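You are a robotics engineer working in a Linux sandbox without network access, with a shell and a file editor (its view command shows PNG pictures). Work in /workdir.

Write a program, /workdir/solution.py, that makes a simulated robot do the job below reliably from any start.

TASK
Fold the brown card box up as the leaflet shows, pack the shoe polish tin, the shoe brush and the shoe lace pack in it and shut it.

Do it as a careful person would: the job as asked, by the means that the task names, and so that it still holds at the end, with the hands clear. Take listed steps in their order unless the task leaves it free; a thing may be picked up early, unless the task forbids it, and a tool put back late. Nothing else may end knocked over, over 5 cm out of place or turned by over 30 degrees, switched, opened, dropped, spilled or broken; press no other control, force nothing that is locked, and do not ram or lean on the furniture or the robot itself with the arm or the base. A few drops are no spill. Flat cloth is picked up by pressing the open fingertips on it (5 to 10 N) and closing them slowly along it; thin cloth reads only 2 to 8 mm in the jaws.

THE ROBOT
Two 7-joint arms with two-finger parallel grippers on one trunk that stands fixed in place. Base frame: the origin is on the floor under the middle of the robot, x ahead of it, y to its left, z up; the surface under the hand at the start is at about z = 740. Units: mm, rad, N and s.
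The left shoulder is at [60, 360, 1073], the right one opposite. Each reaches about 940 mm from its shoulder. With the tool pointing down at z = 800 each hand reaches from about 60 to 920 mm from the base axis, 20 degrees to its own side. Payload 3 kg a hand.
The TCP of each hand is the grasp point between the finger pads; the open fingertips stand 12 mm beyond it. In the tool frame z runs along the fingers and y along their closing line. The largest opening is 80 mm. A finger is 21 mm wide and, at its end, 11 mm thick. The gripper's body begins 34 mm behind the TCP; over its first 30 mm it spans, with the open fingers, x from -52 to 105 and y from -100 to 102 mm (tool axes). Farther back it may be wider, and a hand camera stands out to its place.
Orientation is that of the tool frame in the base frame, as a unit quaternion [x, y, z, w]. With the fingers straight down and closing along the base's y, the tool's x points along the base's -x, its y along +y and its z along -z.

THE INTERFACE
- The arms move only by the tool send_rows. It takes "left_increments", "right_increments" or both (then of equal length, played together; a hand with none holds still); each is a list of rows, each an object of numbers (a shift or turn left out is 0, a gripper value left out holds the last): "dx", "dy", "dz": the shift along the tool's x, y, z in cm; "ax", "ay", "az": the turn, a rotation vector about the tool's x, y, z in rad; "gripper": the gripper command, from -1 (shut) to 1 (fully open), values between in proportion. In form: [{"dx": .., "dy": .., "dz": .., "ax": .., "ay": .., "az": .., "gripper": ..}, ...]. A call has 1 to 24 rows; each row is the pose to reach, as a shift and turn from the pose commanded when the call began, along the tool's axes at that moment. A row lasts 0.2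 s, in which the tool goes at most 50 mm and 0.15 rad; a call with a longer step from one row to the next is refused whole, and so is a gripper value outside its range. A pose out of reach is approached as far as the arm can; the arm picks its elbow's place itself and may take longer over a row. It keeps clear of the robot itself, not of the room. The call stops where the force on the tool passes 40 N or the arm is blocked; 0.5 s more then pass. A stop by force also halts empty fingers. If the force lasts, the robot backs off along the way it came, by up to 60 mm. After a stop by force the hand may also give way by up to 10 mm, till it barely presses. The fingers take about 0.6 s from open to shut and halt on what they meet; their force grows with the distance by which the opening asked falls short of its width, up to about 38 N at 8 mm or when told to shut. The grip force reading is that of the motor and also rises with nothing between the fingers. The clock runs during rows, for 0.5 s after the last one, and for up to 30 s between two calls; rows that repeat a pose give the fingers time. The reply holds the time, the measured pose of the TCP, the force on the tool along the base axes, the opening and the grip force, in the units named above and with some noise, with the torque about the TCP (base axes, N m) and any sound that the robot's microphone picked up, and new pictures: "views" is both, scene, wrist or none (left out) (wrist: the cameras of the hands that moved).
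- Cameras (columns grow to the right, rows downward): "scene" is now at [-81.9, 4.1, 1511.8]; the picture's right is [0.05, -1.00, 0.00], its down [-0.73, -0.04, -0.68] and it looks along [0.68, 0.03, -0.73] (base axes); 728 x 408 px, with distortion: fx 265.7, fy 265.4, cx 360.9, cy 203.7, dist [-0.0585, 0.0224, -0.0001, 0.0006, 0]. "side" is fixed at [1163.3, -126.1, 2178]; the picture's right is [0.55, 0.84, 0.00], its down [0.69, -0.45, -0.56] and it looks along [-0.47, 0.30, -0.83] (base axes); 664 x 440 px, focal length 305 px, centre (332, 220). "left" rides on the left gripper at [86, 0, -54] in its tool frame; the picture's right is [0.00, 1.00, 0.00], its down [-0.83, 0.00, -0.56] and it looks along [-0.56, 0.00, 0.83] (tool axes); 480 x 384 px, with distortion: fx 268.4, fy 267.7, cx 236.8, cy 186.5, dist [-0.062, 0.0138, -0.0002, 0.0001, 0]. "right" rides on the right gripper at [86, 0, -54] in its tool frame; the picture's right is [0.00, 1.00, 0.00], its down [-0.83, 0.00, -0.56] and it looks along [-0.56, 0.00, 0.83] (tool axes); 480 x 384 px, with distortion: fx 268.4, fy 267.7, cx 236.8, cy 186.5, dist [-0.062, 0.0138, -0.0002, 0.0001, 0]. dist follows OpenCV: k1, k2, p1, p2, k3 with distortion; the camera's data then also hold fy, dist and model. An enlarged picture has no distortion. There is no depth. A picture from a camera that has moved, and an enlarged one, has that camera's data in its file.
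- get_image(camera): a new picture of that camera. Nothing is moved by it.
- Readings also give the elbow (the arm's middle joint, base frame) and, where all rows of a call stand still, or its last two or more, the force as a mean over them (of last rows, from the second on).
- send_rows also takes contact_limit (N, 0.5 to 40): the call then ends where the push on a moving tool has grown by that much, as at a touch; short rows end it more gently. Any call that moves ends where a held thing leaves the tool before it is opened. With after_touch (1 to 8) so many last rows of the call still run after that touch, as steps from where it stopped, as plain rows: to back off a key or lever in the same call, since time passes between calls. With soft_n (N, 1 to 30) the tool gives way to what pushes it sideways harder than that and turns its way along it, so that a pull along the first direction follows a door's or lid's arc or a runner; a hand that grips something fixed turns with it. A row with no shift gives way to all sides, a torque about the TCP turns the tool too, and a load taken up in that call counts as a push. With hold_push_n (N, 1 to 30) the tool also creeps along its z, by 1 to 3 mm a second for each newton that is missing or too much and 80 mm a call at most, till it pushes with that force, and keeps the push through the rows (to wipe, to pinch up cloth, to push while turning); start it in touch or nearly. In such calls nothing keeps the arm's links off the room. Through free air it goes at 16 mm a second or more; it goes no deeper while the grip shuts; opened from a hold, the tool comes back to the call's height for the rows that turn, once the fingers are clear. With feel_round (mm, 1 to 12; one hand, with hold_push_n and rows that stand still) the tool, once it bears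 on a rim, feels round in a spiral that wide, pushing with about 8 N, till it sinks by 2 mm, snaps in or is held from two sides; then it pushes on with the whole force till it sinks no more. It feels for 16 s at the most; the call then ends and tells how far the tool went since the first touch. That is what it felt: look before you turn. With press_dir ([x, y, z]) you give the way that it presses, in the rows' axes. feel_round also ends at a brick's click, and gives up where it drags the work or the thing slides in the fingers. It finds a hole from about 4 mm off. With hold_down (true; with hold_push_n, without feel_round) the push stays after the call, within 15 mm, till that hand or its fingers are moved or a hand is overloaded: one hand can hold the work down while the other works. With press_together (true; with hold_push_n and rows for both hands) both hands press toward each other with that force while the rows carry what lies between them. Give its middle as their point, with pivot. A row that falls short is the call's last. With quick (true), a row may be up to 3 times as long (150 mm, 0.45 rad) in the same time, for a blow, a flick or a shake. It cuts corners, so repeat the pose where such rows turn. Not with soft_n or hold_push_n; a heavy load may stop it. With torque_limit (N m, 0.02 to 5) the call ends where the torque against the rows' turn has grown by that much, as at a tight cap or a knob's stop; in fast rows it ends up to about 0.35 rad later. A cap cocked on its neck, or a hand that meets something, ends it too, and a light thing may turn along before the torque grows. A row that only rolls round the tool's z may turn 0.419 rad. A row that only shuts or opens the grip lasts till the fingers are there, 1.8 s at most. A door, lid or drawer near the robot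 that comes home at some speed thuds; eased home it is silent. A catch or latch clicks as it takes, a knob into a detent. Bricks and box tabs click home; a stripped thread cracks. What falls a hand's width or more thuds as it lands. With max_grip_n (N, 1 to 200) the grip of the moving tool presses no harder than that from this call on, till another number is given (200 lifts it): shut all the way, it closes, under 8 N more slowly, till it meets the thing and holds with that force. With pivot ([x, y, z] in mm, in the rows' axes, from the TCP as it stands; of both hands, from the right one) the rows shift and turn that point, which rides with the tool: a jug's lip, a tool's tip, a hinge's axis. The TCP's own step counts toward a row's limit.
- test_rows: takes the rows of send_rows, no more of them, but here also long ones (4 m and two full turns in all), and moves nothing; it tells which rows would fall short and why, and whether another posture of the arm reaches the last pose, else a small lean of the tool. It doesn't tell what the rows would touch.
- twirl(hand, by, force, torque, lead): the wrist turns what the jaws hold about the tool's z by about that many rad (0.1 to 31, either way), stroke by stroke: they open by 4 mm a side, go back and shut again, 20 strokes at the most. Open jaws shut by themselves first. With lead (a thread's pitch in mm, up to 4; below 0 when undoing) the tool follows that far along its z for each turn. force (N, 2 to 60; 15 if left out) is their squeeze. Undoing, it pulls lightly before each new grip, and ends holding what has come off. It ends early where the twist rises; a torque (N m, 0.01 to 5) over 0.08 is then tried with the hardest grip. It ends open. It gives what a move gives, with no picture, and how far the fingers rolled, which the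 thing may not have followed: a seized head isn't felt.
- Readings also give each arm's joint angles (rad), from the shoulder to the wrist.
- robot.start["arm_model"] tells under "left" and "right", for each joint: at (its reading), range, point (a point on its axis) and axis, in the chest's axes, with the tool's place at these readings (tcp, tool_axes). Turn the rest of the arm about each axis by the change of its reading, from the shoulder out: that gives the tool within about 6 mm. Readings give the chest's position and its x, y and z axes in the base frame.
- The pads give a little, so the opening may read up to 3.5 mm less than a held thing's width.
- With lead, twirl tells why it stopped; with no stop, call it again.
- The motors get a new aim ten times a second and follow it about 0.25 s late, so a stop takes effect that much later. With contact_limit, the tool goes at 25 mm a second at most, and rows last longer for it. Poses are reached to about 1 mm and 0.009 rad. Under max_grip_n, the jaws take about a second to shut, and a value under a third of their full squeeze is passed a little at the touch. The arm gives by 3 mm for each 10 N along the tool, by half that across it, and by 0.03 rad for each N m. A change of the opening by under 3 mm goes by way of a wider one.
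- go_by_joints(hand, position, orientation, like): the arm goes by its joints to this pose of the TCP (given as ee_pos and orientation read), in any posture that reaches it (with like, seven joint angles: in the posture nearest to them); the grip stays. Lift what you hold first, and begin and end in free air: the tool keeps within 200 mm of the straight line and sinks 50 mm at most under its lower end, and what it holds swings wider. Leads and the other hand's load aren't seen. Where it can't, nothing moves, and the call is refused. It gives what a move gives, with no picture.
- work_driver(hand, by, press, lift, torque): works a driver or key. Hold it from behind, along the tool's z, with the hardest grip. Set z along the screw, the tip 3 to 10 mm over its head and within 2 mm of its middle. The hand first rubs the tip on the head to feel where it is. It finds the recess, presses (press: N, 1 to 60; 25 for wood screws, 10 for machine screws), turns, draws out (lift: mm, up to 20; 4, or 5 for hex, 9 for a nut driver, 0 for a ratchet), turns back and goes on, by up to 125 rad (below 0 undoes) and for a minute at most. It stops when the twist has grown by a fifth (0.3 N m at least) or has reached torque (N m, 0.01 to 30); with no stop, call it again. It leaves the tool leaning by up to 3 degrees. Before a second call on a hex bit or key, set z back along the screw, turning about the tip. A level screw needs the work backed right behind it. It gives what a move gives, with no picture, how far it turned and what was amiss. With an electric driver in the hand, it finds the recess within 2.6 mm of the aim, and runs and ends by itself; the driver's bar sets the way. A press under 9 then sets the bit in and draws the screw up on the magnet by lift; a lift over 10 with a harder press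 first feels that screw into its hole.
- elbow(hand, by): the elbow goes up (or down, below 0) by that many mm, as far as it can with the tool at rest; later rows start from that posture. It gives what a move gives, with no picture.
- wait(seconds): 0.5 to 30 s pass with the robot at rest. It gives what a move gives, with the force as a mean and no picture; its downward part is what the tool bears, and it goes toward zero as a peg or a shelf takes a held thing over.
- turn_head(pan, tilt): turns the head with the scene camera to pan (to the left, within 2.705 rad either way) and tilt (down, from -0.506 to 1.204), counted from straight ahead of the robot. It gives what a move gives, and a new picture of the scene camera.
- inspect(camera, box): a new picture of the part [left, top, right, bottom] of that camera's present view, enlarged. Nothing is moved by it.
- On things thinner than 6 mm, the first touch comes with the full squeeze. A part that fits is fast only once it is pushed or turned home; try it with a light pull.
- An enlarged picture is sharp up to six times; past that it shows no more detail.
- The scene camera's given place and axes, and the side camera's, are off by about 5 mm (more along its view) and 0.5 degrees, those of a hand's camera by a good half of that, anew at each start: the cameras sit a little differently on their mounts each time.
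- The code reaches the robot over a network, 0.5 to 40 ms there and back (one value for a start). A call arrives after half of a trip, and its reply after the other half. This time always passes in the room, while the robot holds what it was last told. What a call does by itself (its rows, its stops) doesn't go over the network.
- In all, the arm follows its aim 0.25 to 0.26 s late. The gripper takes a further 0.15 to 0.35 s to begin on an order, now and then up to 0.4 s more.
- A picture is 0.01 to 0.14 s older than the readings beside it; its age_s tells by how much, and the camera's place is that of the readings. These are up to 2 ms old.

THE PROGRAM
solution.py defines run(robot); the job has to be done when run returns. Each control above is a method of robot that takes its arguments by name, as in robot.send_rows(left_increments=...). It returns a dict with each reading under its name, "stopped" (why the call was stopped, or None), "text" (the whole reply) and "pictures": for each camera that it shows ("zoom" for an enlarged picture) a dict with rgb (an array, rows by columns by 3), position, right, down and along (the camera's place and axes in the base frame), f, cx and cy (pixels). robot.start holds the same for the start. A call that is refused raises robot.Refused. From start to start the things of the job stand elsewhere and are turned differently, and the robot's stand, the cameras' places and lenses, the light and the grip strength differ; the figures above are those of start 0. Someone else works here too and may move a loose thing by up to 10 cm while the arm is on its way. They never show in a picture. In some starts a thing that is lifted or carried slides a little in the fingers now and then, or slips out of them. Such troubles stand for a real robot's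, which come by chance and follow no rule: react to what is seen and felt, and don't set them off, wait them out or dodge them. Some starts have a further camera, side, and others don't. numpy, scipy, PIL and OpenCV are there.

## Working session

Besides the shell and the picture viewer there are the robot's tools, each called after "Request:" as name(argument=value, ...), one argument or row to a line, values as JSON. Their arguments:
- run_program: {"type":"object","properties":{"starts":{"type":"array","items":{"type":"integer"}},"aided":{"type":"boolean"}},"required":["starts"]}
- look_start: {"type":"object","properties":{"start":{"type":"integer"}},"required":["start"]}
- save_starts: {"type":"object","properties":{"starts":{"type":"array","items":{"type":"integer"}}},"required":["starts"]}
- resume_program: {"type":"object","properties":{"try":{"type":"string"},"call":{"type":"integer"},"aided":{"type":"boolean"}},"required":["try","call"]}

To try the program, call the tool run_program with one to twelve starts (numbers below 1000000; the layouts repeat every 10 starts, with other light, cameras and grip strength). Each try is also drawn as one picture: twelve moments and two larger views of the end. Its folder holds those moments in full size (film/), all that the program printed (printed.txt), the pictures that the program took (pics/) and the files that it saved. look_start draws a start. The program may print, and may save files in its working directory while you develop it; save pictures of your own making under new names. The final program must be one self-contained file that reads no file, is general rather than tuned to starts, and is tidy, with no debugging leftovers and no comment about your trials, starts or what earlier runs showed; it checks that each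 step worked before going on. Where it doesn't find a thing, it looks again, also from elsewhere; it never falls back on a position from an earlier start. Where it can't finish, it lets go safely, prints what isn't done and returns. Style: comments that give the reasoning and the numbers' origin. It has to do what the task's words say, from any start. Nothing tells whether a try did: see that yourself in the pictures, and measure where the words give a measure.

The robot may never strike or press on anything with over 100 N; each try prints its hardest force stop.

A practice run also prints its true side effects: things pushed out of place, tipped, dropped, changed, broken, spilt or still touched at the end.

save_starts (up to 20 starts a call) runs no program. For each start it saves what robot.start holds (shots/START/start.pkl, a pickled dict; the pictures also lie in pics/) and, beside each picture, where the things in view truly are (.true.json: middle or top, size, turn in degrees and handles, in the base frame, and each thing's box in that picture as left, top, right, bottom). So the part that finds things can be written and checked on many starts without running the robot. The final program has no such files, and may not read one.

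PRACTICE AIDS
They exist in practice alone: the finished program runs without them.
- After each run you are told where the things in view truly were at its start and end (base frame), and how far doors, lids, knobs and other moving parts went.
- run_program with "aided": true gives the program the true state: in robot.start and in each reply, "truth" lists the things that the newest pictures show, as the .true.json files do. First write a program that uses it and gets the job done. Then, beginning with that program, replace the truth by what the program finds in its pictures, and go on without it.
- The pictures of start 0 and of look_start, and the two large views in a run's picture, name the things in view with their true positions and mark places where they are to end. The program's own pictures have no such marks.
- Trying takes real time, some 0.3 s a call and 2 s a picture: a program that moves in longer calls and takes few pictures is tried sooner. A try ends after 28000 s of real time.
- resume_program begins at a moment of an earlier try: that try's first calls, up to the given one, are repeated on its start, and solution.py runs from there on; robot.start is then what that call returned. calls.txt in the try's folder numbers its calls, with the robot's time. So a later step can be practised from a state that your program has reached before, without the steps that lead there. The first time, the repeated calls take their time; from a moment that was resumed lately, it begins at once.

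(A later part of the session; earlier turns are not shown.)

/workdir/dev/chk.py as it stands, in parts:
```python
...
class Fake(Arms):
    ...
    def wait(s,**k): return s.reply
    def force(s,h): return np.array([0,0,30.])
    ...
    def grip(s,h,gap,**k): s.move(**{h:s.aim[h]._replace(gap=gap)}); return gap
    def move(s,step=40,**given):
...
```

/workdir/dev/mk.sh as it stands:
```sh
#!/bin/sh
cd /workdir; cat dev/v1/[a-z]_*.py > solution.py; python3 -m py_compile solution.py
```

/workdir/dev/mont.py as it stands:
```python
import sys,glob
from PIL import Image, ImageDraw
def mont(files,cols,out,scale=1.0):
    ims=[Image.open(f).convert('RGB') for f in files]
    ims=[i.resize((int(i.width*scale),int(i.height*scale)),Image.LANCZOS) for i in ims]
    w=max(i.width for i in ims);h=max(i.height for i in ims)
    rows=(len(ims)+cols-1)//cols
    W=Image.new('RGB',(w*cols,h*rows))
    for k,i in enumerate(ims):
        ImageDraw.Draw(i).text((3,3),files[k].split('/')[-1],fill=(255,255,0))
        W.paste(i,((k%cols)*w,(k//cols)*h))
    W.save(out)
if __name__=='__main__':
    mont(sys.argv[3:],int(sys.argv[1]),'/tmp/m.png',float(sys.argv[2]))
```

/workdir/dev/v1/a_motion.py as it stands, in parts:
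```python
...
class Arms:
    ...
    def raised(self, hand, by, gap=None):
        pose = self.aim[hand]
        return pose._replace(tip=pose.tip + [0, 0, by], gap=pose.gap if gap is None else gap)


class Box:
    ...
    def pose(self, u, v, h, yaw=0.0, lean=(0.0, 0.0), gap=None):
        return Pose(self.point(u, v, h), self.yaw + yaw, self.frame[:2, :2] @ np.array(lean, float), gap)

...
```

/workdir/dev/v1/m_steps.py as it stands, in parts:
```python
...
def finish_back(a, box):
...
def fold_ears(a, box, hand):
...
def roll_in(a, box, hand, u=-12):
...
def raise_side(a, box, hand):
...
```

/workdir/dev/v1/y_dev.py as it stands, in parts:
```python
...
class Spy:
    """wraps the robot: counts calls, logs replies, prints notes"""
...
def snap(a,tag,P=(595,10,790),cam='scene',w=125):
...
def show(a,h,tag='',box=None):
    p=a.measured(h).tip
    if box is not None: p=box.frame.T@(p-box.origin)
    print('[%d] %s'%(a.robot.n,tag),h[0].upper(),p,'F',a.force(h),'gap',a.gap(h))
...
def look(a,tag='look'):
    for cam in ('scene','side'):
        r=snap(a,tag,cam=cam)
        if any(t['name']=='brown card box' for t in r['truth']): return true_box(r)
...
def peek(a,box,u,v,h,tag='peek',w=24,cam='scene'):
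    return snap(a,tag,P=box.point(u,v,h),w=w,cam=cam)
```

```bash
cd /workdir; cat dev/v1/m_steps.py dev/v1/y_dev.py dev/v1/z_run.py
```

```text
def drag(a, box, goal):
    """both hands press on the side flaps and slide the blank"""
    def at(b, hand, h):
        return b.pose(0, 150 * SIDE[hand], h, yaw=-b.yaw, gap=0)
    a.move(**{h: at(box, h, 60) for h in SIDE})
    a.move(**{h: at(box, h, 6) for h in SIDE})
    a.move(step=4, **{h: at(box, h, -1.5) for h in SIDE})
    for h in SIDE: show(a, h, 'press')
    way = [Box(box.origin + (goal.origin - box.origin) * t, box.yaw + (goal.yaw - box.yaw) * t) for t in (0.25, 0.5, 0.75, 1)]
    a.move(step=5, **{h: [at(b, h, -1.5) for b in way] for h in SIDE})
    for h in SIDE: show(a, h, 'dragged')
    a.move(**{h: at(goal, h, 70) for h in SIDE})


PITCH = 36.0


def under_edge(box, crease, length, angle):
    """finger under the front edge of whatever turns about the crease at u"""
    edge = np.array([crease, 0.0]) + length * np.array([-cosd(angle), sind(angle)])
    slope = max(90 - PITCH, angle)
    u, h = edge + 16 * np.array([cosd(slope), -sind(slope)]) - 10.5 * np.array([cosd(PITCH), sind(PITCH)])
    return box.pose(u, -66, h, 0, (PITCH, 0), 0)


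def push_front(box, theta, r=38):
    """finger pose that holds the front wall at theta, touching it r from the crease"""
    d = np.array([-cosd(theta), sind(theta)]); n = np.array([sind(theta), cosd(theta)])
    e = np.array([cosd(PITCH), sind(PITCH)])
    touch = np.array([-48.5, 1.0]) + r * d - 1.0 * n
    u, h = touch - 10.5 * e * np.clip(sind(theta + PITCH) * 4, -1, 1)
    return box.pose(u, -66, h, 0, (PITCH, 0), 0)


def raise_front(a, box):
    back = lambda h: box.pose(68, 36, h, -180, (-20, 0), 56)
    hold = lambda h: box.pose(14, 44, h, -180, (-14, 0), 44)
    clear = box.pose(-116, -66, -24, 0, (PITCH, 0), 0)
    a.move(left=back(70), right=box.pose(-116, -120, 60, 0, (15, 0), 0))
    a.move(left=back(12), right=clear)
    a.move(step=5, left=back(-2.5))
    show(a, 'left', 'back', box)
    a.move(step=15, right=[under_edge(box, 48.5, 149, t) for t in (-2, 10, 25, 40, 56)])
    a.reply = a.robot.wait(seconds=2.5)
    show(a, 'right', 'pre', box); snap(a, 'pre')
    away = under_edge(box, 48.5, 149, 20)
    a.move(step=20, right=[under_edge(box, 48.5, 149, t) for t in (42, 30, 20)] + [away._replace(tip=away.tip + box.frame @ [-35, 0, -5]), clear._replace(tip=clear.tip + box.frame @ [-15, 0, 0])])
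    snap(a, 'pre_rest')
    a.move(step=20, left=[back(45), hold(45), hold(25)])
    snap(a, 'free')
    a.move(step=6, left=hold(-3.5))
    show(a, 'left', 'hold', box); snap(a, 'hold')
    a.move(step=8, right=[clear] + [under_edge(box, -48.5, 52, t) for t in (0, 20, 40, 55)] + [push_front(box, t) for t in (75, 90, 105, 122)])
    snap(a, 'f122')
    for t in (134, 137, 140, 143, 146):
        a.move(step=5, right=[push_front(box, t)] * 3)
        show(a, 'right', t, box)
        if np.linalg.norm(a.force('right')) > 3: break
    a.reply = a.robot.wait(seconds=3)
    show(a, 'right', 'over', box); snap(a, 'fover')
    a.move(step=12, right=[push_front(box, t, 40) for t in (120, 100, 65)])
    a.move(right=[box.pose(-90, -150, 100, -30, (10, 10), 0)])


def flap_hold(box, hand, h):
    s = SIDE[hand]
    return box.pose(0, 172 * s, h, -90 * s, (0, -10 * s), 64)


def push_back(box, theta, s=-1):
    d = np.array([cosd(theta), sind(theta)]); n = np.array([-sind(theta), cosd(theta)])
    lean = np.interp(theta, (20, 40), (48, 60))
    v = np.interp(theta, (20, 40), (-99, -92))
    ramp = 10.5 * sind(lean) + (117 + v + 10.5 * cosd(lean)) * cosd(lean) / sind(lean)
    reach = 11.5 * sind(theta) + max(ramp * cosd(theta), -9 * cosd(theta)) + 1
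    u, h = np.array([48.5, 1.0]) + np.interp(theta, (20, 80, 140), (116, 98, 86)) * d - reach * n
    return box.pose(u, -v * s, max(h, 11.5), 90 * s, (0, -lean * s), 0)


def press(a, hand, touch, depth=6.5):
    """lands slowly at the pose where the fingertips just touch, then presses depth deeper"""
    at = lambda dz: touch._replace(tip=touch.tip + [0, 0, dz])
    a.move(step=12, **{hand: at(4)})
    for attempt in range(3):
        a.move(step=2, **{hand: at(-depth)})
        if a.force(hand)[2] > 1.3 * depth and not a.reply['stopped']:
            break
    show(a, hand, 'press')


def raise_back(a, box):
    hold = lambda h: box.pose(-14, 20, h, 0, (0, 0), 50)
    under = push_back(box, 17)
    aside = under._replace(tip=under.tip + box.frame @ [0, -42, 0])
    a.move(right=[box.pose(60, -175, 90, -90, (0, 45), 0), aside._replace(tip=aside.tip + [0, 0, 22])])
    a.move(step=6, right=aside)
    a.move(step=15, right=under)
    a.move(left=[a.raised('left', 85), hold(85), hold(25)])
    press(a, 'left', hold(2))
    a.move(step=12, right=[push_back(box, t) for t in (25, 35, 50, 65, 78)])
    a.reply = a.robot.wait(seconds=1.5)
    a.move(step=20, right=[push_back(box, t) for t in (60, 45, 33)])
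    a.move(left=[hold(75), flap_hold(box, 'left', 75)])
    finish_back(a, box)


def lead_back(box, theta, gap=80, s=-1):
    """open hand astride the right wing, the rear pad holding the lid at theta"""
    d = np.array([cosd(theta), sind(theta)]); n = np.array([-sind(theta), cosd(theta)])
    lean = np.interp(theta, (35, 60), (60, 72))
    v = np.interp(theta, (35, 60), (-97, -90))
    ramp = 10.5 * sind(lean) + (117 + v + 10.5 * cosd(lean)) * cosd(lean) / sind(lean)
    u, h = np.array([48.5, 1.0]) + np.interp(theta, (20, 80, 140), (116, 104, 98)) * d - n
    return box.pose(u - gap / 2, -v * s, h - np.interp(theta, (75, 105), (ramp, -10)), 90 * s, (0, -lean * s), gap)


def aside(box, pose, dv):
    return pose._replace(tip=pose.tip + box.frame @ [0, dv, 0])


def finish_back(a, box):
    a.move(right=aside(box, a.aim['right'], -45))
    a.move(right=aside(box, lead_back(box, 32), -45))
    a.grip('right', 80)
    press(a, 'left', flap_hold(box, 'left', 3.8), 8)
    expect(bW=(38, 45, 60, 75, 90, 105, 120))
    a.move(step=15, right=[lead_back(box, t) for t in (32, 45, 60, 75, 90, 105, 120)])
    show(a, 'right', '120', box); snap(a, 'b120')
    expect(bW=(132, 140))
    a.move(step=15, right=[lead_back(box, t) for t in (132, 143)])
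    show(a, 'right', '143', box); snap(a, 'b143')
    a.move(step=15, right=[lead_back(box, t) for t in (148,)])
    a.reply = a.robot.wait(seconds=7)
    show(a, 'right', '148', box); snap(a, 'b148'); wsnap(a, 'b148', 'right')
    expect(bW=(130, 115, 100, 90, 81))
    a.move(step=20, right=[lead_back(box, t) for t in (130, 115, 100, 90, 75)])
    a.move(right=aside(box, a.aim['right'], -70))


def fold_ears(a, box, hand):
    s, other = SIDE[hand], OTHER[hand]
    def at(u, v, gap, h=12, lean=42):
        return box.pose(u, v * s, h, 90 * s, (0, -lean * s), gap)
    def post(u, v, h=15, lean=0):
        return box.pose(u, v * s, h, 0, (lean, 0), 0)
    a.move(**{hand: at(28, 170, 80, 70), other: flap_hold(box, other, 60)})
    a.move(**{hand: at(28, 145, 80, 32), other: flap_hold(box, other, 20)})
    press(a, other, flap_hold(box, other, 3.8), 8)
    a.move(step=8, **{hand: at(28, 120, 80)})
    expect(hand, sbE=[15])
    a.grip(hand, 30)
    expect(hand, sbE=[42, 70, 90])
    a.move(step=8, **{hand: [at(12, 108, 30), at(4, 96, 30, 16, 52)] + [at(4, 86, 30, 23, 60)] * 5})
    expect(hand, sbE=[47])
    a.move(step=25, **{hand: [at(0, 125, 30, 26, 56), at(0, 150, 30, 30), at(-76, 150, 0, 30)]})
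    expect(hand, sfE=[0, 25, 50, 72])
    a.move(step=8, **{hand: [at(-76, 120, 0), at(-48, 118, 0), at(-33, 108, 0), at(-25, 96, 0, 14, 48)] + [at(-25, 96, 0, 14, 48)] * 3})
    show(a, hand, 'hook', box); snap(a, 'hook')
    expect(hand, sfE=[36])
    a.move(step=25, **{hand: [at(-42, 128, 0, 18), at(-68, 165, 0, 55, 20), post(-68, 165, 55, 10), post(20, 155, 45, 16)]})
    a.move(step=12, **{hand: [post(20, 132, 15, 16)]})
    expect(hand, sbE=[50, 70, 100, 125, 150])
    a.move(step=8, **{hand: [post(20, 120, 15, 16), post(9, 102, 15, 16), post(8, 82, 15, 16), post(13, 66, 15, 16), post(23, 56, 15, 16)]})
    a.reply = a.robot.wait(seconds=2.5)
    show(a, hand, 'bover', box); snap(a, 'bover')
    expect(hand, sbE=[120, 83])
    a.move(step=15, **{hand: [post(10, 70, 15, 16), post(6, 112, 17, 16)]})
    a.move(step=20, **{hand: [post(0, 148, 20), post(-32, 148)]})
    expect(hand, sfE=[36, 52, 82, 105, 125, 150])
    a.move(step=8, **{hand: [post(-36, 126), post(-25, 112), post(-14, 94), post(-12, 76), post(-15, 66), post(-24, 56)]})
    a.reply = a.robot.wait(seconds=2.5)
    show(a, hand, 'fover', box); snap(a, 'fover')
    expect(hand, sfE=[120, 83])
    a.move(step=15, **{hand: [post(-12, 70), post(-10, 112)]})
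    a.move(**{hand: post(-10, 170, 70), other: flap_hold(box, other, 60)})


def front_pinch(box, hand, angle, r, gap, lean=28):
    """fingers astride the front wall standing at angle, tips r from its crease"""
    s = SIDE[hand]
    upright = box.pose(-48.5, 48 * s, 1 + r, -90 * s, (0, -lean * s), gap)
    spin = turn(box.frame[:, 1] * np.radians(angle - 90))
    pivot = box.point(-48.5, 0, 1)
    return pose_from(hand, pivot + spin @ (upright.tip - pivot), spin @ axes(upright), gap)


def pitched(box, hand, pose, u, h, degrees):
    spin = turn(box.frame[:, 1] * np.radians(degrees))
    pivot = box.point(u, 0, h)
    return pose_from(hand, pivot + spin @ (pose.tip - pivot), spin @ axes(pose), pose.gap)


def wing_pinch(box, hand, angle, out, gap, lean=66):
    s = SIDE[hand]
    return pitched(box, hand, box.pose(48.5, (82 + out) * s, 110, 90 * s, (0, -lean * s), gap), 48.5, 1, 90 - angle)


def roll_in(a, box, hand, u=-12):
    s = SIDE[hand]
    def fork(w, h, tilt, gap):
        """fingers along v, the inner pad's tip corner at w inside the side crease"""
        w, h = np.array([w, h]) - gap / 2 * np.array([cosd(tilt), sind(tilt)])
        return box.pose(u, (81 - w) * s, h, 0, (0, -tilt * s), gap)
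    a.move(**{hand: [box.pose(-10, 215 * s, 60, 45 * s, (0, -35 * s), 34), fork(-115, 62, 27, 34)]})
    expect(hand, soW=[45, 60, 83])
    a.move(step=14, **{hand: [fork(-72, 60, 27, 34), fork(-42, 76, 27, 34), fork(-12, 84, 25, 34)]})
    snap(a, 't0')
    expect(hand, soW=[90], sWt=[20, 46], siW=[10, 15])
    a.move(step=8, **{hand: [fork(10, 80, 25, 34), fork(23, 68, 25, 34)]})
    expect(hand, sWt=[65], siW=[23])
    a.move(step=6, **{hand: [fork(28, 56, 25, 34)]})
    show(a, hand, 't90', box); snap(a, 't90')
    expect(hand, sWt=[75], siW=[35, 65])
    a.move(step=6, **{hand: [fork(30, 43, 15, 34), fork(31, 26, 0, 34)]})
    show(a, hand, 't130', box); snap(a, 't130')
    a.move(step=3, **{hand: [fork(28, 26, 0, 34)]})
    a.grip(hand, 22)
    expect(hand, sWt=[80], siW=[75, 85])
    a.move(step=5, **{hand: [fork(19, 24, 0, 22), fork(18, 13, 0, 22)]})
    show(a, hand, 't160', box); snap(a, 't160')
    a.move(step=3, **{hand: [fork(13.5, 13, 0, 22)]})
    a.grip(hand, 4)
    show(a, hand, 'shut', box); snap(a, 'shut')
    for dz in (3, 2, 2, 2, 2):
        a.move(step=1, **{hand: [a.raised(hand, -dz)] * 2})
        show(a, hand, 'down', box); snap(a, 'd')
        if a.force(hand)[2] > 9: break
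    a.grip(hand, 70); snap(a, 'open')


def raise_side(a, box, hand):
    s, other = SIDE[hand], OTHER[hand]
    def scoop(alpha, r, lean):
        """side posture, the upper tip corner on the flap's outside r from the side crease"""
        w, h = np.array([-r * cosd(alpha) - sind(alpha), 1 + r * sind(alpha) - cosd(alpha)]) - 10.5 * np.array([cosd(lean), sind(lean)])
        return box.pose(-22, (81 - w) * s, h, 90 * s, (0, -lean * s), 0)
    def low(v, h):
        return box.pose(-22, v * s, h, 90 * s, (0, -36 * s), 0)
    behind = lead_back(box, 64, 80, s)
    a.move(**{other: front_pinch(box, other, 76, 90, 36), hand: [box.pose(-68, 190 * s, 70, 0, (0, 0), 80), box.pose(-68, 190 * s, 70, 90 * s, (0, -40 * s), 80), aside(box, behind, 70 * s)]})
    a.move(step=15, **{other: front_pinch(box, other, 76, 35, 36), hand: behind})
    print('pinch', a.grip(other, 0))
    peek(a, box, 55, -30, 30)
    expect(bW=[80, 91, 91, 91, 80], fW=[80])
    a.move(step=10, **{other: front_pinch(box, other, 80, 35, 0), hand: [lead_back(box, t, 80, s) for t in (80, 97, 97, 97, 72)]})
    a.move(**{hand: [aside(box, a.aim[hand], 70 * s), low(210, 60)]})
    peek(a, box, 55, -30, 30)
    a.move(step=15, **{hand: low(210, 13)})
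    held = front_pinch(box, other, 80, 35, 0)
    a.move(step=5, **{other: [box.rolled(other, held, -81 * s, t * s) for t in (4, 8)]})
    a.move(step=12, **{hand: low(172, 13)})
    a.move(step=8, **{other: [box.rolled(other, held, -81 * s, 4 * s), held], hand: [low(172, 18), scoop(15, 86, 42)]})
    snap(a, 'under')
    expect(hand, soW=[30, 45, 60, 75, 90], sfE=90, sbE=90)
    a.move(step=10, **{hand: [scoop(30, 80, 52), scoop(45, 72, 58), scoop(60, 60, 60), scoop(75, 42, 60), scoop(90, 32, 61)]})
    expect(fW=[86])
    a.move(step=5, **{other: front_pinch(box, other, 86, 35, 0)})
    a.reply = a.robot.wait(seconds=1)
    show(a, hand, 'up', box); snap(a, 'up'); peek(a, box, 55, -30, 30)
    expect(hand, soW=[70, 48, 45])
    a.move(step=20, **{hand: [scoop(70, 44, 60), scoop(48, 70, 60), box.pose(-22, 190 * s, 45, 90 * s, (0, -55 * s), 0)]})
import pickle, time
np.set_printoptions(precision=1, suppress=True, linewidth=200)
SHORT={'left':'L','right':'R','front':'f','back':'b','wall':'W','outer':'o','inner':'i','ear':'E','top':'t','lid':'Lid','wing':'w','tuck':'tuck','flap':''}
def tdict(r):
    return {''.join(SHORT[w] for w in t['name'].split()[3:]):t for t in r.get('truth',[]) if 'now' in t}
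def truth(r,only=None):
    out=['%s=%.0f'%(k,t['now']) for k,t in sorted(tdict(r).items()) if (k in only if only else abs(t['now'])>0.5)]
    for t in r.get('truth',[]):
        if t['name']=='brown card box': out.insert(0,'box%s y%.0f t%s'%([int(x) for x in t['centre']],t['yaw']+90,t['tilt']))
    return ' '.join(out)
def proj(c,P):
    d=np.asarray(P,float)-c['position']; z=d@c['along']
    return np.array([c['f']*(d@c['right'])/z+c['cx'],c['f']*(d@c['down'])/z+c['cy']])
class Spy:
    """wraps the robot: counts calls, logs replies, prints notes"""
    def __init__(s,r,n0=0): s._r=r; s.start=r.start; s.Refused=r.Refused; s.n=n0; s.log=[]; s.cams={}; s.k=0; s.only=None
    def __getattr__(s,name):
        f=getattr(s._r,name)
        def g(**kw):
            r=f(**kw); s.n+=1
            s.log.append((s.n,name,{k:v for k,v in kw.items()},{k:v for k,v in r.items() if k!='pictures'})); pickle.dump(s.log,open('log.pkl','wb'))
            if name in('send_rows','wait'):
                notes=[l[:230] for l in r['text'].split('\n') if l.strip() and (l.split(':')[0] not in r or 'reach' in l or 'ound' in l) and 'joints allow' not in l and 'icture' not in l]
                if notes or r['stopped']: print('   NOTE',s.n,r['stopped'],notes)
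            return r
        return g
CAM9={}
def snap(a,tag,P=(595,10,790),cam='scene',w=125):
    s=a.robot
    if cam not in s.cams: s.cams[cam]=(s.start.get('pictures',{}).get(cam) or s.get_image(camera=cam)['pictures'][cam])
    c=s.cams[cam]
    if cam=='side': w=w*0.8
    u=proj(c,P); h=w*c['rgb'].shape[0]/c['rgb'].shape[1]
    r=s.inspect(camera=cam,box=[int(u[0]-w/2),int(u[1]-h/2),int(u[0]+w/2),int(u[1]+h/2)])
    s.k+=1
    cv2.imwrite('s%02d_%s.png'%(s.k,tag),r['pictures']['zoom']['rgb'][:,:,::-1])
    print('[%d] %s'%(s.n,tag),truth(r,s.only))
    return r
def wsnap(a,tag,hand):
    s=a.robot; r=s.get_image(camera=hand); s.k+=1
    cv2.imwrite('s%02d_%s.png'%(s.k,tag),r['pictures'][hand]['rgb'][:,:,::-1])
    print('[%d] %s'%(s.n,tag),truth(r,s.only))
    return r
def show(a,h,tag='',box=None):
    p=a.measured(h).tip
    if box is not None: p=box.frame.T@(p-box.origin)
    print('[%d] %s'%(a.robot.n,tag),h[0].upper(),p,'F',a.force(h),'gap',a.gap(h))
def true_box(r):
    T=tdict(r); b=[t for t in r['truth'] if t['name']=='brown card box'][0]
    yaw=b['yaw']+90
    if 'LoW' in T and 'RoW' in T:
        d=np.array(T['LoW']['pivot'])-T['RoW']['pivot']; yaw=0.5*yaw+0.5*np.degrees(np.arctan2(-d[0],d[1]))
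    return Box([b['centre'][0],b['centre'][1],740.0],yaw,{k:t['now'] for k,t in T.items()})
def look(a,tag='look'):
    for cam in ('scene','side'):
        r=snap(a,tag,cam=cam)
        if any(t['name']=='brown card box' for t in r['truth']): return true_box(r)
def expect(*a,**k): pass
def peek(a,box,u,v,h,tag='peek',w=24,cam='scene'):
    return snap(a,tag,P=box.point(u,v,h),w=w,cam=cam)

def run(robot):
    a=Arms(Spy(robot,83))
    a.aim['right']=a.aim['right']._replace(gap=0)
    box=look(a)
    peek(a,box,55,30,30)
    for u in (-68,-63,-58,-53,-48,-42):
        a.move(step=4,right=[box.pose(u,-116,15,0,(0,0),0)]*2)
        show(a,'right',u,box); peek(a,box,-50,-90,30,w=50)
```

```bash
cd /workdir; ls runs | tail -15; ls runs/030*; tail -30 runs/030*/calls.txt | cut -c1-160; cat dev/chk.py | head -120; cat /tmp/c.py
```

```text
017_start9
018_start9
019_start9
020_start9
021_start9
022_start9
023_start9
024_start9
025_start9
026_start9
027_start9
028_start9
029_start9
030_start9
031_start9
calls.txt
film
film.png
log.pkl
pics
printed.txt
s01_look.png
s02_b120.png
s03_b143.png
s04_b148.png
s05_b148.png
s06_look.png
s07_hook.png
s08_post.png
s09_bover.png
s10_fover.png
s11_look.png
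s12_hook.png
s13_post.png
s14_bover.png
s15_fover.png
s16_look.png
s17_under.png
s18_up.png
s19_t0.png
s20_t90.png
s21_t130.png
s22_t160.png
s23_shut.png
s24_d.png
s25_d.png
s26_d.png
s27_open.png
solution.py
121 197.6 s send_rows
122 197.6 s inspect
123 201.0 s send_rows
124 201.9 s send_rows
125 203.4 s wait
126 203.5 s inspect
127 205.3 s send_rows
128 208.4 s send_rows
129 211.0 s send_rows
130 211.0 s inspect
131 212.8 s send_rows
132 214.0 s send_rows
133 214.0 s inspect
134 215.6 s send_rows
135 215.6 s inspect
136 216.4 s send_rows
137 217.4 s send_rows
138 218.8 s send_rows
139 218.8 s inspect
140 219.8 s send_rows
141 220.9 s send_rows
142 221.0 s inspect
143 222.4 s send_rows
144 222.4 s inspect
145 223.6 s send_rows
146 223.7 s inspect
147 224.9 s send_rows
148 224.9 s inspect
149 227.5 s send_rows
150 227.5 s inspect
"""offline clearance checker: exec step code with a fake robot; expect(...) gives hinge angles (lists = per leg of next move)"""
import glob,numpy as np,cv2,sys
src=''.join(open(f).read() for f in sorted(glob.glob('/workdir/dev/v1/[a-x]_*.py')))
G={}; exec(src,G)
globals().update({k:v for k,v in G.items() if not k.startswith('__')})
AB={'fW':'front','bW':'back','Lid':'lid','tuck':'tuck'}
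for S,n in(('L','left'),('R','right')):
    AB.update({S+'fE':n+' front ear',S+'bE':n+' back ear',S+'oW':n+' outer',S+'Wt':n+' top',S+'iW':n+' inner',S+'w':n+' wing'})
BA={v:k for k,v in AB.items()}; BA['base']='base'
PTS={}
for n,(p,_,_,o) in PANELS.items():
    o=np.array(o,float); g=np.mgrid[o[:,0].min():o[:,0].max():4,o[:,1].min():o[:,1].max():4].reshape(2,-1).T
    g=[q for q in g if cv2.pointPolygonTest(o.astype(np.float32),tuple(map(float,q)),False)>0]
    for a,b in zip(o,np.roll(o,-1,0)): g+=list(np.linspace(a,b,int(np.linalg.norm(b-a)/1.5)+2))
    PTS[n]=np.c_[np.array(g),np.zeros(len(g))]
def boxes(g):
    B={'body':((-33,-104,-110),(33,104,-45)),'block':((-52,-17,-95),(-27,17,-56)),'cam':((72,-15,-88),(105,15,-56)),'arm':((31,-10,-90),(105,10,-70)),'link7':((-48,-48,-230),(48,90,-110))}
    for s,nm in((1,'+'),(-1,'-')):
        for k,(t,z0,z1) in enumerate([(10.2,-18,0),(14,-23,-20),(19,-29,-26),(25,-46,-34)]):
            y=sorted([s*g/2,s*(g/2+t)]); B[('tip' if k==0 else 'root%d'%k)+nm]=((-10.5,y[0],z0),(10.5,y[1],z1))
    return B
STATE={}; NEXT={}; TAG=['']; BOX=[None]; LIM=[4]; FING=[1.5]
def expect(hand=None,**kw):
    for k,v in kw.items():
        if k[0] in 'so' and hand: k={'left':'L','right':'R'}[hand if k[0]=='s' else OTHER[hand]]+k[1:]
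        if isinstance(v,(list,tuple)): NEXT[AB[k]]=list(v)
        else: STATE[AB[k]]=v
def clear(pose,state,out,hand,where):
    box=BOX[0]; R=box.frame.T@axes(pose); t=box.frame.T@(pose.tip-box.origin); F=folded(state); B=boxes(pose.gap or 0)
    for bn,(lo,hi) in B.items():
        c=np.array([[x,y,z] for x in(lo[0],hi[0]) for y in(lo[1],hi[1]) for z in(lo[2],hi[2])])@R.T+t
        k=(hand,bn.rstrip('123+-') if 'root' in bn else bn,'table'); d=c[:,2].min()
        if d<out.get(k,(99,))[0]: out[k]=(d,where)
    for n,P in PTS.items():
        Q=(P@F[n][0].T+F[n][1]-t)@R
        if np.abs(Q-[0,0,-100]).max(1).min()>140: continue
        for bn,(lo,hi) in B.items():
            q=np.maximum(np.array(lo)-Q,Q-np.array(hi)); d=(np.linalg.norm(np.maximum(q,0),axis=1)+np.minimum(q.max(1),0)).min()-1
            k=(hand,bn.rstrip('123+-') if 'root' in bn else bn,BA[n])
            if d<out.get(k,(99,))[0]: out[k]=(d,where)
def hands(p,q,out,where):
    if np.linalg.norm(p.tip-q.tip)>330: return
    for an,(lo,hi) in boxes(p.gap or 0).items():
        if an[:3] in('tip','roo'): continue
        P=np.stack(np.meshgrid(*[np.linspace(l,h,max(2,int((h-l)/12))) for l,h in zip(lo,hi)]),-1).reshape(-1,3)
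        Q=(P@axes(p).T+p.tip-q.tip)@axes(q)
        for bn,(l2,h2) in boxes(q.gap or 0).items():
            e=np.maximum(np.array(l2)-Q,Q-np.array(h2)); d=(np.linalg.norm(np.maximum(e,0),axis=1)+np.minimum(e.max(1),0)).min()-10
            k=('H','hand','hand-10')
            if d<out.get(k,(99,))[0]: out[k]=(d,where+an+'/'+bn)
class Fake(Arms):
    def __init__(s,aim): s.aim=aim; s.robot=s; s.n=0; s.reply={'stopped':None,'text':''}
    def wait(s,**k): return s.reply
    def force(s,h): return np.array([0,0,30.])
    def gap(s,h): return s.aim[h].gap
    def measured(s,h,gap=None): return s.aim[h]
    def grip(s,h,gap,**k): s.move(**{h:s.aim[h]._replace(gap=gap)}); return gap
    def move(s,step=40,**given):
        import inspect
        fr=[f for f in inspect.stack()[1:] if f.function not in('grip','press')][0]
        ways={h:([w] if isinstance(w,Pose) else list(w)) for h,w in given.items() if h in SIDE}; out={}
        legs=max(map(len,ways.values()))
        for leg in range(legs):
            new={**STATE,**{k:v[min(leg,len(v)-1)] for k,v in NEXT.items()}}
            old=dict(s.aim)
            for h,w in ways.items():
                goal=w[min(leg,len(w)-1)]; n=min(8,s.steps(s.aim[h],goal,6))
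                for k in range(1,n+1):
                    st={q:STATE.get(q,0)+(new[q]-STATE.get(q,0))*k/n for q in new}
                    clear(blend(s.aim[h],goal,k/n),st,out,h[0].upper(),'%.1f'%(leg+k/n))
                    o=OTHER[h]; og=ways[o][min(leg,len(ways[o])-1)] if o in ways else old[o]
                    hands(blend(old[h],goal,k/n),blend(old[o],og,k/n),out,'%.1f'%(leg+k/n))
                s.aim[h]=goal._replace(gap=s.aim[h].gap if goal.gap is None else goal.gap)
            STATE.update(new)
        NEXT.clear(); s.n+=1
        bad=['%s.%s/%s %.0f@%s'%(*k,d,w) for k,(d,w) in sorted(out.items()) if d<(FING[0] if k[1][:3] in('tip','roo') else LIM[0])]
        if bad: print('%s:%d'%(fr.function,s.n),'; '.join(bad))
        return True
def env(box,**state):
    BOX[0]=box; STATE.clear(); expect(**state)
    G.update(expect=expect,snap=lambda a,t,**k:print('  --',t),wsnap=lambda *a,**k:0,peek=lambda *a,**k:0,show=lambda *a,**k:0,look=lambda *a,**k:box)
    return Fake({h:box.pose(-60,260*SIDE[h],200,0,(0,0),0) for h in SIDE})
import sys; sys.path.insert(0,'/workdir/dev')
from chk import *
box=Box([590,10,740],0); a=env(box,fW=80,bW=80)
a.aim['right']=aside(box,lead_back(box,75),-70); a.aim['left']=flap_hold(box,'left',20)
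fold_ears(a,box,'right'); FING[0]=-99; fold_ears(a,box,'left'); raise_side(a,box,'right'); roll_in(a,box,'right')
```

View /workdir/start0/pics/000_scene.png

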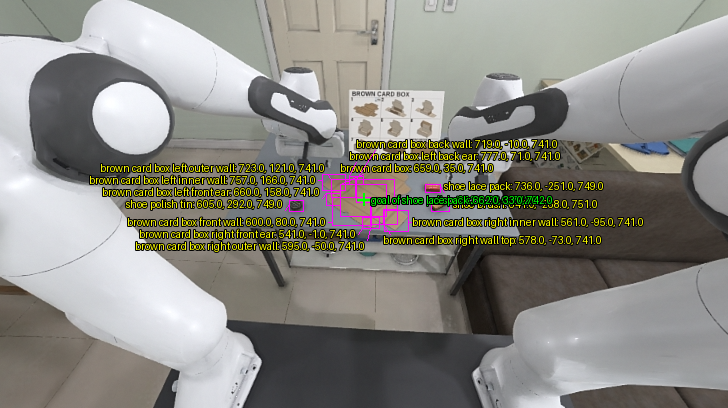

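```bash
cd /workdir; cut -c1-220 runs/030_start9/printed.txt | head -70; sed -n 46,68p runs/030_start9/calls.txt | tr '\n' ';'; tail -22 runs/030_start9/solution.py
```

```text
[49] look box[590, 11, 741] y2 t0 LfE=-1 Lid=1 RLidw=2 bW=38
[54] press L [584.  182.2 743.5] F [-4.2  1.7 19.6] gap 63.4
[55] 120 R [-40.7 -91.3  97.8] F [ 0.6 -0.4  0.1] gap 79.9
[56] b120 box[590, 10, 741] y2 t0 LfE=-1 Lid=4 RLidw=7 RfE=-1
[57] 143 R [-69.9 -90.6  71.8] F [ 0.8 -0.4  0.2] gap 79.9
[58] b143 box[590, 10, 741] y2 t0 LfE=-1 RLidw=7 RfE=-1
[60] 148 R [-74.4 -90.4  64.8] F [ 0.4 -0.1  0.8] gap 79.9
[61] b148 box[590, 10, 741] y2 t0 LbE=-4 LfE=-1 RLidw=10 RfE=-1
[62] b148 box[590, 10, 741] y2 t0 LbE=-4 LfE=-1 RLidw=9 RfE=-1
[65] look box[590, 10, 741] y2 t0 LbE=-1 LfE=-1 RLidw=2 RbE=-1 RfE=-1
[69] press L [583.7 181.1 743.3] F [-8.4  2.  19.5] gap 63.4
[72] hook R [  3.9 -85.9  23.2] F [-0.2 -0.5  0.2] gap 29.5
[73] hook box[590, 11, 741] y2 t0 LbE=-1 LfE=-1 RLidw=2 RbE=86 RfE=-1
[77] post box[590, 11, 741] y2 t0 LbE=-1 LfE=-1 RLidw=2 RbE=44 RfE=-1
[79] bover R [ 21.1 -58.7  15.1] F [-0.3 -0.2 -0.1] gap 0.1
[80] bover box[591, 11, 742] y2 t0 LbE=-1 LfE=-1 RbE=144 RfE=-1 bW=72 fW=81
[85] fover R [-23.1 -57.8  15.6] F [-0.5  1.3  1.6] gap 0.1
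[86] fover box[620, 19, 741] y11 t0 LbE=-1 LfE=-1 RWt=1 RbE=81 RfE=2 fW=93
[89] look box[623, 19, 741] y13 t0 LbE=-1 LfE=-1 RWt=1 RbE=81 RfE=2
[94] press R [ 661.7 -149.4  743.4] F [-3.5 -0.8 17.9] gap 64.4
[97] hook L [ 3.2 85.3 22.6] F [ 0.1  0.4 -0.1] gap 30.2
[98] hook box[622, 19, 741] y13 t0 LbE=88 LfE=-1 RbE=81 RfE=1
[102] post box[623, 19, 741] y13 t0 LbE=45 LfE=-1 RbE=81 RfE=1
[104] bover L [21.5 58.3 15.1] F [-0.3  0.3 -0.2] gap 0.0
[105] bover box[623, 19, 742] y13 t0 LbE=145 LfE=-1 RbE=81 RfE=1 bW=69 fW=81
[110] fover L [-22.8  58.   15. ] F [-0.2 -0.3  1.4] gap 0.0
[111] fover box[655, 18, 741] y3 t0 LWt=1 LbE=81 LfE=1 RbE=81 RfE=1 fW=97
[114] look box[656, 19, 741] y2 t0 LWt=1 LbE=81 LfE=1 RLidw=2 RbE=81 RfE=1
pinch 1.6
[122] under box[657, 22, 742] y3 t0 LWt=1 LbE=81 LfE=1 LoW=1 RWt=21 RbE=81 RfE=1 RiW=14 RoW=2 bW=69 fW=80
[125] up R [-21.9 -87.5  23.8] F [-0.3  0.1  0.4] gap 0.0
[126] up box[656, 20, 741] y3 t0 LWt=1 LbE=81 LfE=1 LoW=1 RWt=154 RbE=89 RfE=2 RiW=9 bW=69 fW=86
[130] t0 box[656, 20, 741] y2 t0 LWt=1 LbE=81 LfE=1 LoW=1 RLidw=2 RWt=86 RbE=81 RfE=1 RiW=3 fW=86
[132] t90 R [-11.8 -68.3  49. ] F [-1.1 -0.6 -0.5] gap 33.4
[133] t90 box[656, 20, 741] y2 t0 LWt=1 LbE=81 LfE=1 LoW=1 RLidw=2 RWt=86 RbE=81 RfE=1 RiW=3 fW=86
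[134] t130 R [-10.4 -68.7  27.3] F [ 1.6 -2.2  1.1] gap 33.4
[135] t130 box[656, 21, 741] y3 t0 LWt=1 LbE=81 LfE=1 LoW=1 RWt=86 RbE=81 RfE=1 RiW=3 bW=69 fW=86
[138] t160 R [-11.8 -74.1  14.5] F [-1.   0.4  5.5] gap 21.4
[139] t160 box[656, 20, 741] y3 t0 LWt=1 LbE=81 LfE=1 LoW=1 RWt=86 RbE=81 RfE=1 RiW=3 bW=69 fW=86
[141] shut R [-11.6 -79.   14.4] F [-0.6 -0.3  4. ] gap 3.1
[142] shut box[656, 20, 741] y3 t0 LWt=1 LbE=81 LfE=1 LoW=1 RWt=81 RbE=81 RfE=1 RiW=3 bW=69 fW=86
[143] down R [-11.5 -78.5  13.4] F [ 0.8 -0.1  6.9] gap 3.1
[144] d box[656, 20, 741] y3 t0 LWt=1 LbE=81 LfE=1 LoW=1 RWt=82 RbE=81 RfE=1 RiW=3 bW=69 fW=86
[145] down R [-11.5 -78.3  12.7] F [-1.4 -0.1  9. ] gap 3.1
[146] d box[656, 20, 741] y3 t0 LWt=1 LbE=81 LfE=1 LoW=1 RWt=82 RbE=81 RfE=1 RiW=3 bW=69 fW=86
[147] down R [-11.3 -78.5  12.2] F [-1.2 -1.4 12.8] gap 3.1
[148] d box[656, 20, 741] y3 t0 LWt=1 LbE=81 LfE=1 LoW=1 RWt=82 RbE=81 RfE=1 RiW=3 RoW=-1 bW=69 fW=86
[150] open box[656, 20, 741] y3 t0 LWt=1 LbE=81 LfE=1 LoW=1 RWt=81 RbE=81 RfE=1 RiW=3 bW=69 fW=86
46 70.1 s inspect;47 73.5 s send_rows;48 73.5 s get_image;49 73.6 s inspect;50 74.7 s send_rows;51 76.2 s send_rows;52 76.9 s send_rows;53 78.1 s send_rows;54 79.9 s send_rows;55 83.8 s send_rows;56 83.9 s inspect;57 85.2 s send_rows;58 85.3 s inspect;59 86.1 s send_rows;60 93.6 s wait;61 93.6 s inspect;62 93.7 s get_image;63 96.1 s send_rows;64 97.8 s send_rows;65 97.8 s inspect;66 99.5 s send_rows;67 100.6 s send_rows;68 101.6 s send_rows;    T=tdict(r); b=[t for t in r['truth'] if t['name']=='brown card box'][0]
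    yaw=b['yaw']+90
    if 'LoW' in T and 'RoW' in T:
        d=np.array(T['LoW']['pivot'])-T['RoW']['pivot']; yaw=0.5*yaw+0.5*np.degrees(np.arctan2(-d[0],d[1]))
    return Box([b['centre'][0],b['centre'][1],740.0],yaw,{k:t['now'] for k,t in T.items()})
def look(a,tag='look'):
    for cam in ('scene','side'):
        r=snap(a,tag,cam=cam)
        if any(t['name']=='brown card box' for t in r['truth']): return true_box(r)
def expect(*a,**k): pass

def run(robot):
    a=Arms(Spy(robot,47))
    box=look(a)
    finish_back(a,box)
    box=look(a)
    fold_ears(a,box,'right')
    box=look(a)
    fold_ears(a,box,'left')
    box=look(a)
    raise_side(a,box,'right')
    roll_in(a,box,'right')
```

```bash
cd /workdir; python - <<'E'
import re
p='dev/v1/m_steps.py'; s=open(p).read()
s=s.replace("def roll_in(a, box, hand, u=-12):","def roll_in(a, box, hand, u=-7):")
s=s.replace("upright = box.pose(-48.5, 48 * s, 1 + r, -90 * s, (0, -lean * s), gap)","upright = box.pose(-48.5, 52 * s, 1 + r, -90 * s, (0, -lean * s), gap)")
open(p,'w').write(s)
E
cat > dev/v1/z_run.py <<'E'

def run(robot):
    a=Arms(Spy(robot,47))
    box=look(a)
    finish_back(a,box)
    box=look(a)
    fold_ears(a,box,'right')
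    box=look(a)
    fold_ears(a,box,'left')
    box=look(a)
    raise_side(a,box,'right')
    roll_in(a,box,'right')
E
python /tmp/c.py; sh dev/mk.sh
```

```text
fold_ears:4 L.tip+/LiW -5@1.0; L.tip+/table -6@1.0; L.tip-/LiW -5@1.0; L.tip-/table -6@1.0
fold_ears:6 R.tip+/RbE -1@1.0
fold_ears:7 R.body/Rw 3@3.0; R.tip+/RbE -3@1.0
fold_ears:9 R.tip+/RfE -2@4.0; R.tip-/RfE 1@4.0
  -- hook
fold_ears:10 R.tip+/RfE -0@0.1
fold_ears:12 R.body/RfE 3@3.0; R.cam/fW 4@5.0; R.root/RbE -2@1.5; R.tip+/RbE -3@2.0
  -- bover
fold_ears:13 R.body/RfE 3@2.0; R.root/RbE 0@1.1; R.tip+/RbE -1@0.5
fold_ears:15 R.root/RfE -2@2.5; R.tip+/RfE -5@4.0
  -- fover
fold_ears:16 R.root/RfE -2@0.5; R.tip+/RfE -2@1.0
fold_ears:17 L.tip+/LiW 0@0.1; L.tip-/LiW 0@0.1
fold_ears:24 L.body/Lw 3@3.0
  -- hook
fold_ears:29 L.body/LfE 3@3.0; L.cam/fW 4@5.0
  -- bover
fold_ears:30 L.body/LfE 3@2.0
  -- fover
pinch 0
raise_side:38 L.body/Lw 3@2.0
  -- under
raise_side:44 R.body/RiW 3@2.8
  -- up
raise_side:46 R.body/RiW 2@1.7
  -- t0
  -- t90
roll_in:51 H.hand/hand-10 -10@2.0body/block
  -- t130
roll_in:52 H.hand/hand-10 -7@1.0body/block
roll_in:53 H.hand/hand-10 -7@1.0body/block
roll_in:54 H.hand/hand-10 -8@1.5body/block; R.body/RWt 3@2.0; R.body/RiW 3@2.0
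  -- t160
roll_in:55 H.hand/hand-10 -2@1.0body/block; R.body/RWt 3@1.0; R.body/RiW 3@1.0
roll_in:56 H.hand/hand-10 -2@1.0body/block; R.body/RWt 3@1.0; R.body/RiW 3@1.0
  -- shut
roll_in:57 H.hand/hand-10 -0@1.0body/block; R.body/RWt 0@1.0; R.body/RfE 2@1.0; R.body/RiW 0@1.0; R.body/RoW 1@1.0
  -- d
roll_in:58 H.hand/hand-10 -0@1.0body/block; R.body/RWt 0@1.0; R.body/RfE 2@1.0; R.body/RiW 0@1.0; R.body/RoW 1@1.0
  -- open
```

Request:
resume_program(
  try="019_start9",
  call=47,
  aided=true,
)

```text
start 9: the program ran to its end; ended at 244 s after 108 calls; force stops 0; side effects: care box front is still touched; care box right roll is still touched; care box right inner is still touched; picture: runs/032_start9/film.png
truly, at the start (base frame, mm): brown card box middle [613.0, -2.0, 741.0], turned -90.0 degrees; shoe polish tin middle [624.0, 334.0, 749.0], turned -86.0 degrees; brown card box inside top [617.0, -2.0, 742.0], turned -90.0 degrees; shoe brush middle [615.0, -334.0, 751.0], turned -88.0 degrees; shoe lace pack middle [728.0, -262.0, 749.0], turned -78.0 degrees; brown card box right front ear middle [541.0, -101.0, 741.0], turned to -0.0 degrees (shut 90.0, open 0.0); brown card box right inner wall middle [614.0, -165.0, 741.0], turned to -0.0 degrees (shut 90.0, open 0.0); brown card box right wall top middle [614.0, -137.0, 741.0], turned to -0.0 degrees (shut 90.0, open 0.0); brown card box left inner wall middle [613.0, 161.0, 741.0], turned to -0.0 degrees (shut 90.0, open 0.0); brown card box right outer wall middle [613.0, -109.0, 741.0], turned to -0.0 degrees (shut 90.0, open 0.0); brown card box left wall top middle [613.0, 134.0, 741.0], turned to -0.0 degrees (shut 90.0, open 0.0); brown card box left outer wall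 middle [613.0, 105.0, 741.0], turned to -0.0 degrees (shut 90.0, open 0.0); brown card box left front ear middle [540.0, 97.0, 741.0], turned to -0.0 degrees (shut 90.0, open 0.0); brown card box left back ear middle [686.0, 98.0, 741.0], turned to 0.0 degrees (shut 90.0, open 0.0); brown card box front wall middle [539.0, -2.0, 741.0], turned to 0.0 degrees (shut 90.0, open 0.0); brown card box right back ear middle [686.0, -101.0, 741.0], turned to 0.0 degrees (shut 90.0, open 0.0)
truly, at the end (base frame, mm): brown card box middle [594.0, 10.0, 741.0], turned -89.0 degrees; shoe polish tin middle [624.0, 334.0, 749.0], turned -86.0 degrees; brown card box inside top [598.0, 10.0, 742.0], turned -89.0 degrees; shoe brush middle [615.0, -334.0, 751.0], turned -88.0 degrees; shoe lace pack middle [728.0, -262.0, 749.0], turned -78.0 degrees; brown card box right outer wall middle [596.0, -71.0, 767.0], turned to 89.9 degrees (shut 90.0, open 0.0); brown card box right inner wall middle [596.0, -51.0, 776.0], turned to 83.6 degrees (shut 90.0, open 0.0); brown card box right front ear middle [567.0, -69.0, 767.0], turned to 89.5 degrees (shut 90.0, open 0.0); brown card box right wall top middle [596.0, -69.0, 794.0], turned to 57.9 degrees (shut 90.0, open 0.0); brown card box left front ear middle [563.0, 88.0, 767.0], turned to 89.9 degrees (shut 90.0, open 0.0); brown card box right back ear middle [628.0, -68.0, 769.0], turned to 90.1 degrees (shut 90.0, open 0.0); brown card box front wall middle [544.0, 9.0, 767.0], turned to 86.0 degrees (shut 90.0, open 0.0); brown card box left outer wall middle [591.0, 117.0, 741.0], turned to 0.7 degrees (shut 90.0, open 0.0); brown card box left back ear middle [625.0, 93.0, 769.0], turned to 79.9 degrees (shut 90.0,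 open 0.0); brown card box back wall middle [647.0, 11.0, 767.0], turned to 79.9 degrees (shut 90.0, open 0.0); brown card box right lid wing middle [662.0, -80.0, 840.0], turned to 2.4 degrees (shut 90.0, open 0.0)
truly, parts that move: brown card box right front ear turns from 90 (shut) to 0 (open) degrees: -0 at the start, -1.2 to 154.8 on the way, 89.5 at the end; brown card box right inner wall turns from 90 (shut) to 0 (open) degrees: -0 at the start, -0 to 114 on the way, 83.6 at the end; brown card box right wall top turns from 90 (shut) to 0 (open) degrees: -0 at the start, -0.2 to 70.8 on the way, 57.9 at the end; brown card box left inner wall turns from 90 (shut) to 0 (open) degrees: -0 at the start, -0 to 0.2 on the way, 0.2 at the end; brown card box right outer wall turns from 90 (shut) to 0 (open) degrees: -0 at the start, -2 to 90.9 on the way, 89.9 at the end; brown card box left wall top turns from 90 (shut) to 0 (open) degrees: -0 at the start, -0.2 to 0.2 on the way, 0.2 at the end; brown card box left outer wall turns from 90 (shut) to 0 (open) degrees: -0 at the start, -2 to 7.7 on the way, 0.7 at the end; brown card box left front ear turns from 90 (shut) to 0 (open) degrees: -0 at the start, -1.2 to 159.6 on the way, 89.9 at the end
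.9
[97] hook L [-25.8  95.1  13.1] F [-0.3  0.4 -0.1] gap 0.1
[98] hook box[591, 10, 742] y2 t0 LbE=44 LfE=75 RbE=83 RfE=87 fW=83
[102] bover L [22.3 55.8 15. ] F [-0.1  0.3 -0.1] gap 0.1
[103] bover box[595, 10, 741] y1 t0 LbE=142 LfE=37 RbE=83 RfE=87 bW=70 fW=80
[107] fover L [-23.9  56.1  14.5] F [ 0.1  0.1 -0.2] gap 0.1
[108] fover box[594, 10, 741] y1 t0 LbE=80 LfE=159 RbE=83 RfE=87 bW=69 fW=72
[111] look box[594, 10, 741] y1 t0 LbE=80 LfE=90 RLidw=2 RbE=83 RfE=87
pinch 1.7
[116] peek box[594, 10, 741] y1 t0 LbE=80 LfE=90 RLidw=2 RbE=83 RfE=87 fW=76
[119] peek box[593, 10, 741] y1 t0 LLidw=-1 LbE=80 LfE=90 bW=82 fW=80
[124] under box[594, 10, 741] y1 t0 LbE=80 LfE=90 LoW=1 RWt=9 RbE=83 RfE=87 RiW=8 RoW=14 bW=80 fW=80
[127] up R [-22.  -86.2  23.6] F [-0.2 -1.3  0.5] gap 0.0
[128] up box[594, 11, 741] y1 t0 LbE=80 LfE=90 LoW=1 RLidw=2 RWt=1 RbE=90 RfE=90 RiW=1 RoW=90 fW=86
[129] peek box[594, 11, 741] y1 t0 LbE=80 LfE=90 LoW=1 RLidw=2 RWt=1 RbE=90 RfE=90 RiW=1 RoW=90 fW=86
[133] t0 box[594, 10, 741] y1 t0 LbE=80 LfE=90 LoW=1 RLidw=2 RWt=9 RbE=87 RfE=88 RiW=7 RoW=82 fW=86
[135] t90 R [ -7.4 -68.1  49.3] F [ 0.4 -0.3  1.4] gap 34.1
[136] t90 box[594, 10, 741] y1 t0 LbE=80 LfE=90 LoW=1 RLidw=2 RWt=68 RbE=95 RfE=97 RiW=19 RoW=91 bW=78 fW=86
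[137] t130 R [ -6.6 -67.2  26.8] F [-0.6  1.9  1.1] gap 34.2
[138] t130 box[594, 10, 741] y1 t0 LbE=80 LfE=90 LoW=1 RLidw=2 RWt=71 RbE=89 RfE=89 RiW=67 RoW=88 bW=78 fW=86
[141] t160 R [ -7.  -73.9  13.5] F [-0.7  1.   1.2] gap 22.8
[142] t160 box[594, 10, 741] y1 t0 LbE=80 LfE=90 LoW=1 RWt=67 RbE=89 RfE=89 RiW=96 RoW=89 bW=79 fW=86
[144] shut R [ -6.8 -79.3  12.3] F [-0.1  0.8 -0.2] gap 6.3
[145] shut box[594, 10, 742] y1 t0 LbE=80 LfE=90 LoW=1 RWt=68 RbE=90 RfE=90 RiW=112 RoW=90 bW=79 fW=86
[146] down R [ -6.3 -78.7  11.4] F [-0.5 -0.9  3.9] gap 6.3
[147] d box[594, 10, 741] y1 t0 LbE=80 LfE=90 LoW=1 RWt=67 RbE=90 RfE=90 RiW=113 RoW=90 bW=79 fW=86
[148] down R [ -5.9 -78.6  10.9] F [-1.5 -1.2  7.1] gap 6.3
[149] d box[594, 10, 741] y1 t0 LbE=80 LfE=90 LoW=1 RWt=67 RbE=90 RfE=90 RiW=113 RoW=90 bW=79 fW=86
[150] down R [ -5.7 -78.6  10. ] F [-1.  -1.6  7.3] gap 6.3
[151] d box[594, 10, 741] y1 t0 LbE=80 LfE=90 LoW=1 RWt=67 RbE=90 RfE=90 RiW=113 RoW=90 bW=80 fW=86
[152] down R [ -5.6 -78.5   8.9] F [-1.2 -2.1 10.8] gap 6.3
[153] d box[594, 10, 741] y1 t0 LbE=80 LfE=90 LoW=1 RWt=66 RbE=90 RfE=90 RiW=114 RoW=90 bW=80 fW=86
[155] open box[594, 10, 741] y1 t0 LbE=80 LfE=90 LoW=1 RWt=58 RbE=90 RfE=90 RiW=84 RoW=90 bW=80 fW=86
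```

```bash
cd /workdir; python dev/mont.py 3 0.6 runs/032_start9/s*_t90.png runs/032_start9/s*_t130.png runs/032_start9/s*_shut.png runs/032_start9/s*_open.png runs/032_start9/s*_up.png runs/032_start9/s*_t0.png; cat > dev/v1/z_run.py <<'E'

def run(robot):
    a=Arms(Spy(robot,153))
    a.aim['right']=a.aim['right']._replace(gap=4); a.aim['left']=a.aim['left']._replace(gap=0)
    a.robot.only=['RWt','RiW','RoW','bW','fW','RbE','RfE']
    box=Box([594,10,740],1)
    a.grip('right',9); show(a,'right','g9',box); snap(a,'g9')
    for dz in (3,3,3,2,2,2):
        a.move(step=1,right=[a.raised('right',-dz)]*5)
        show(a,'right','down',box); snap(a,'d')
        if a.force('right')[2]>30: break
    a.reply=a.robot.wait(seconds=6)
    show(a,'right','waited',box); snap(a,'w'); peek(a,box,55,30,30)
E
sh dev/mk.sh
```

```text
(no output)
```

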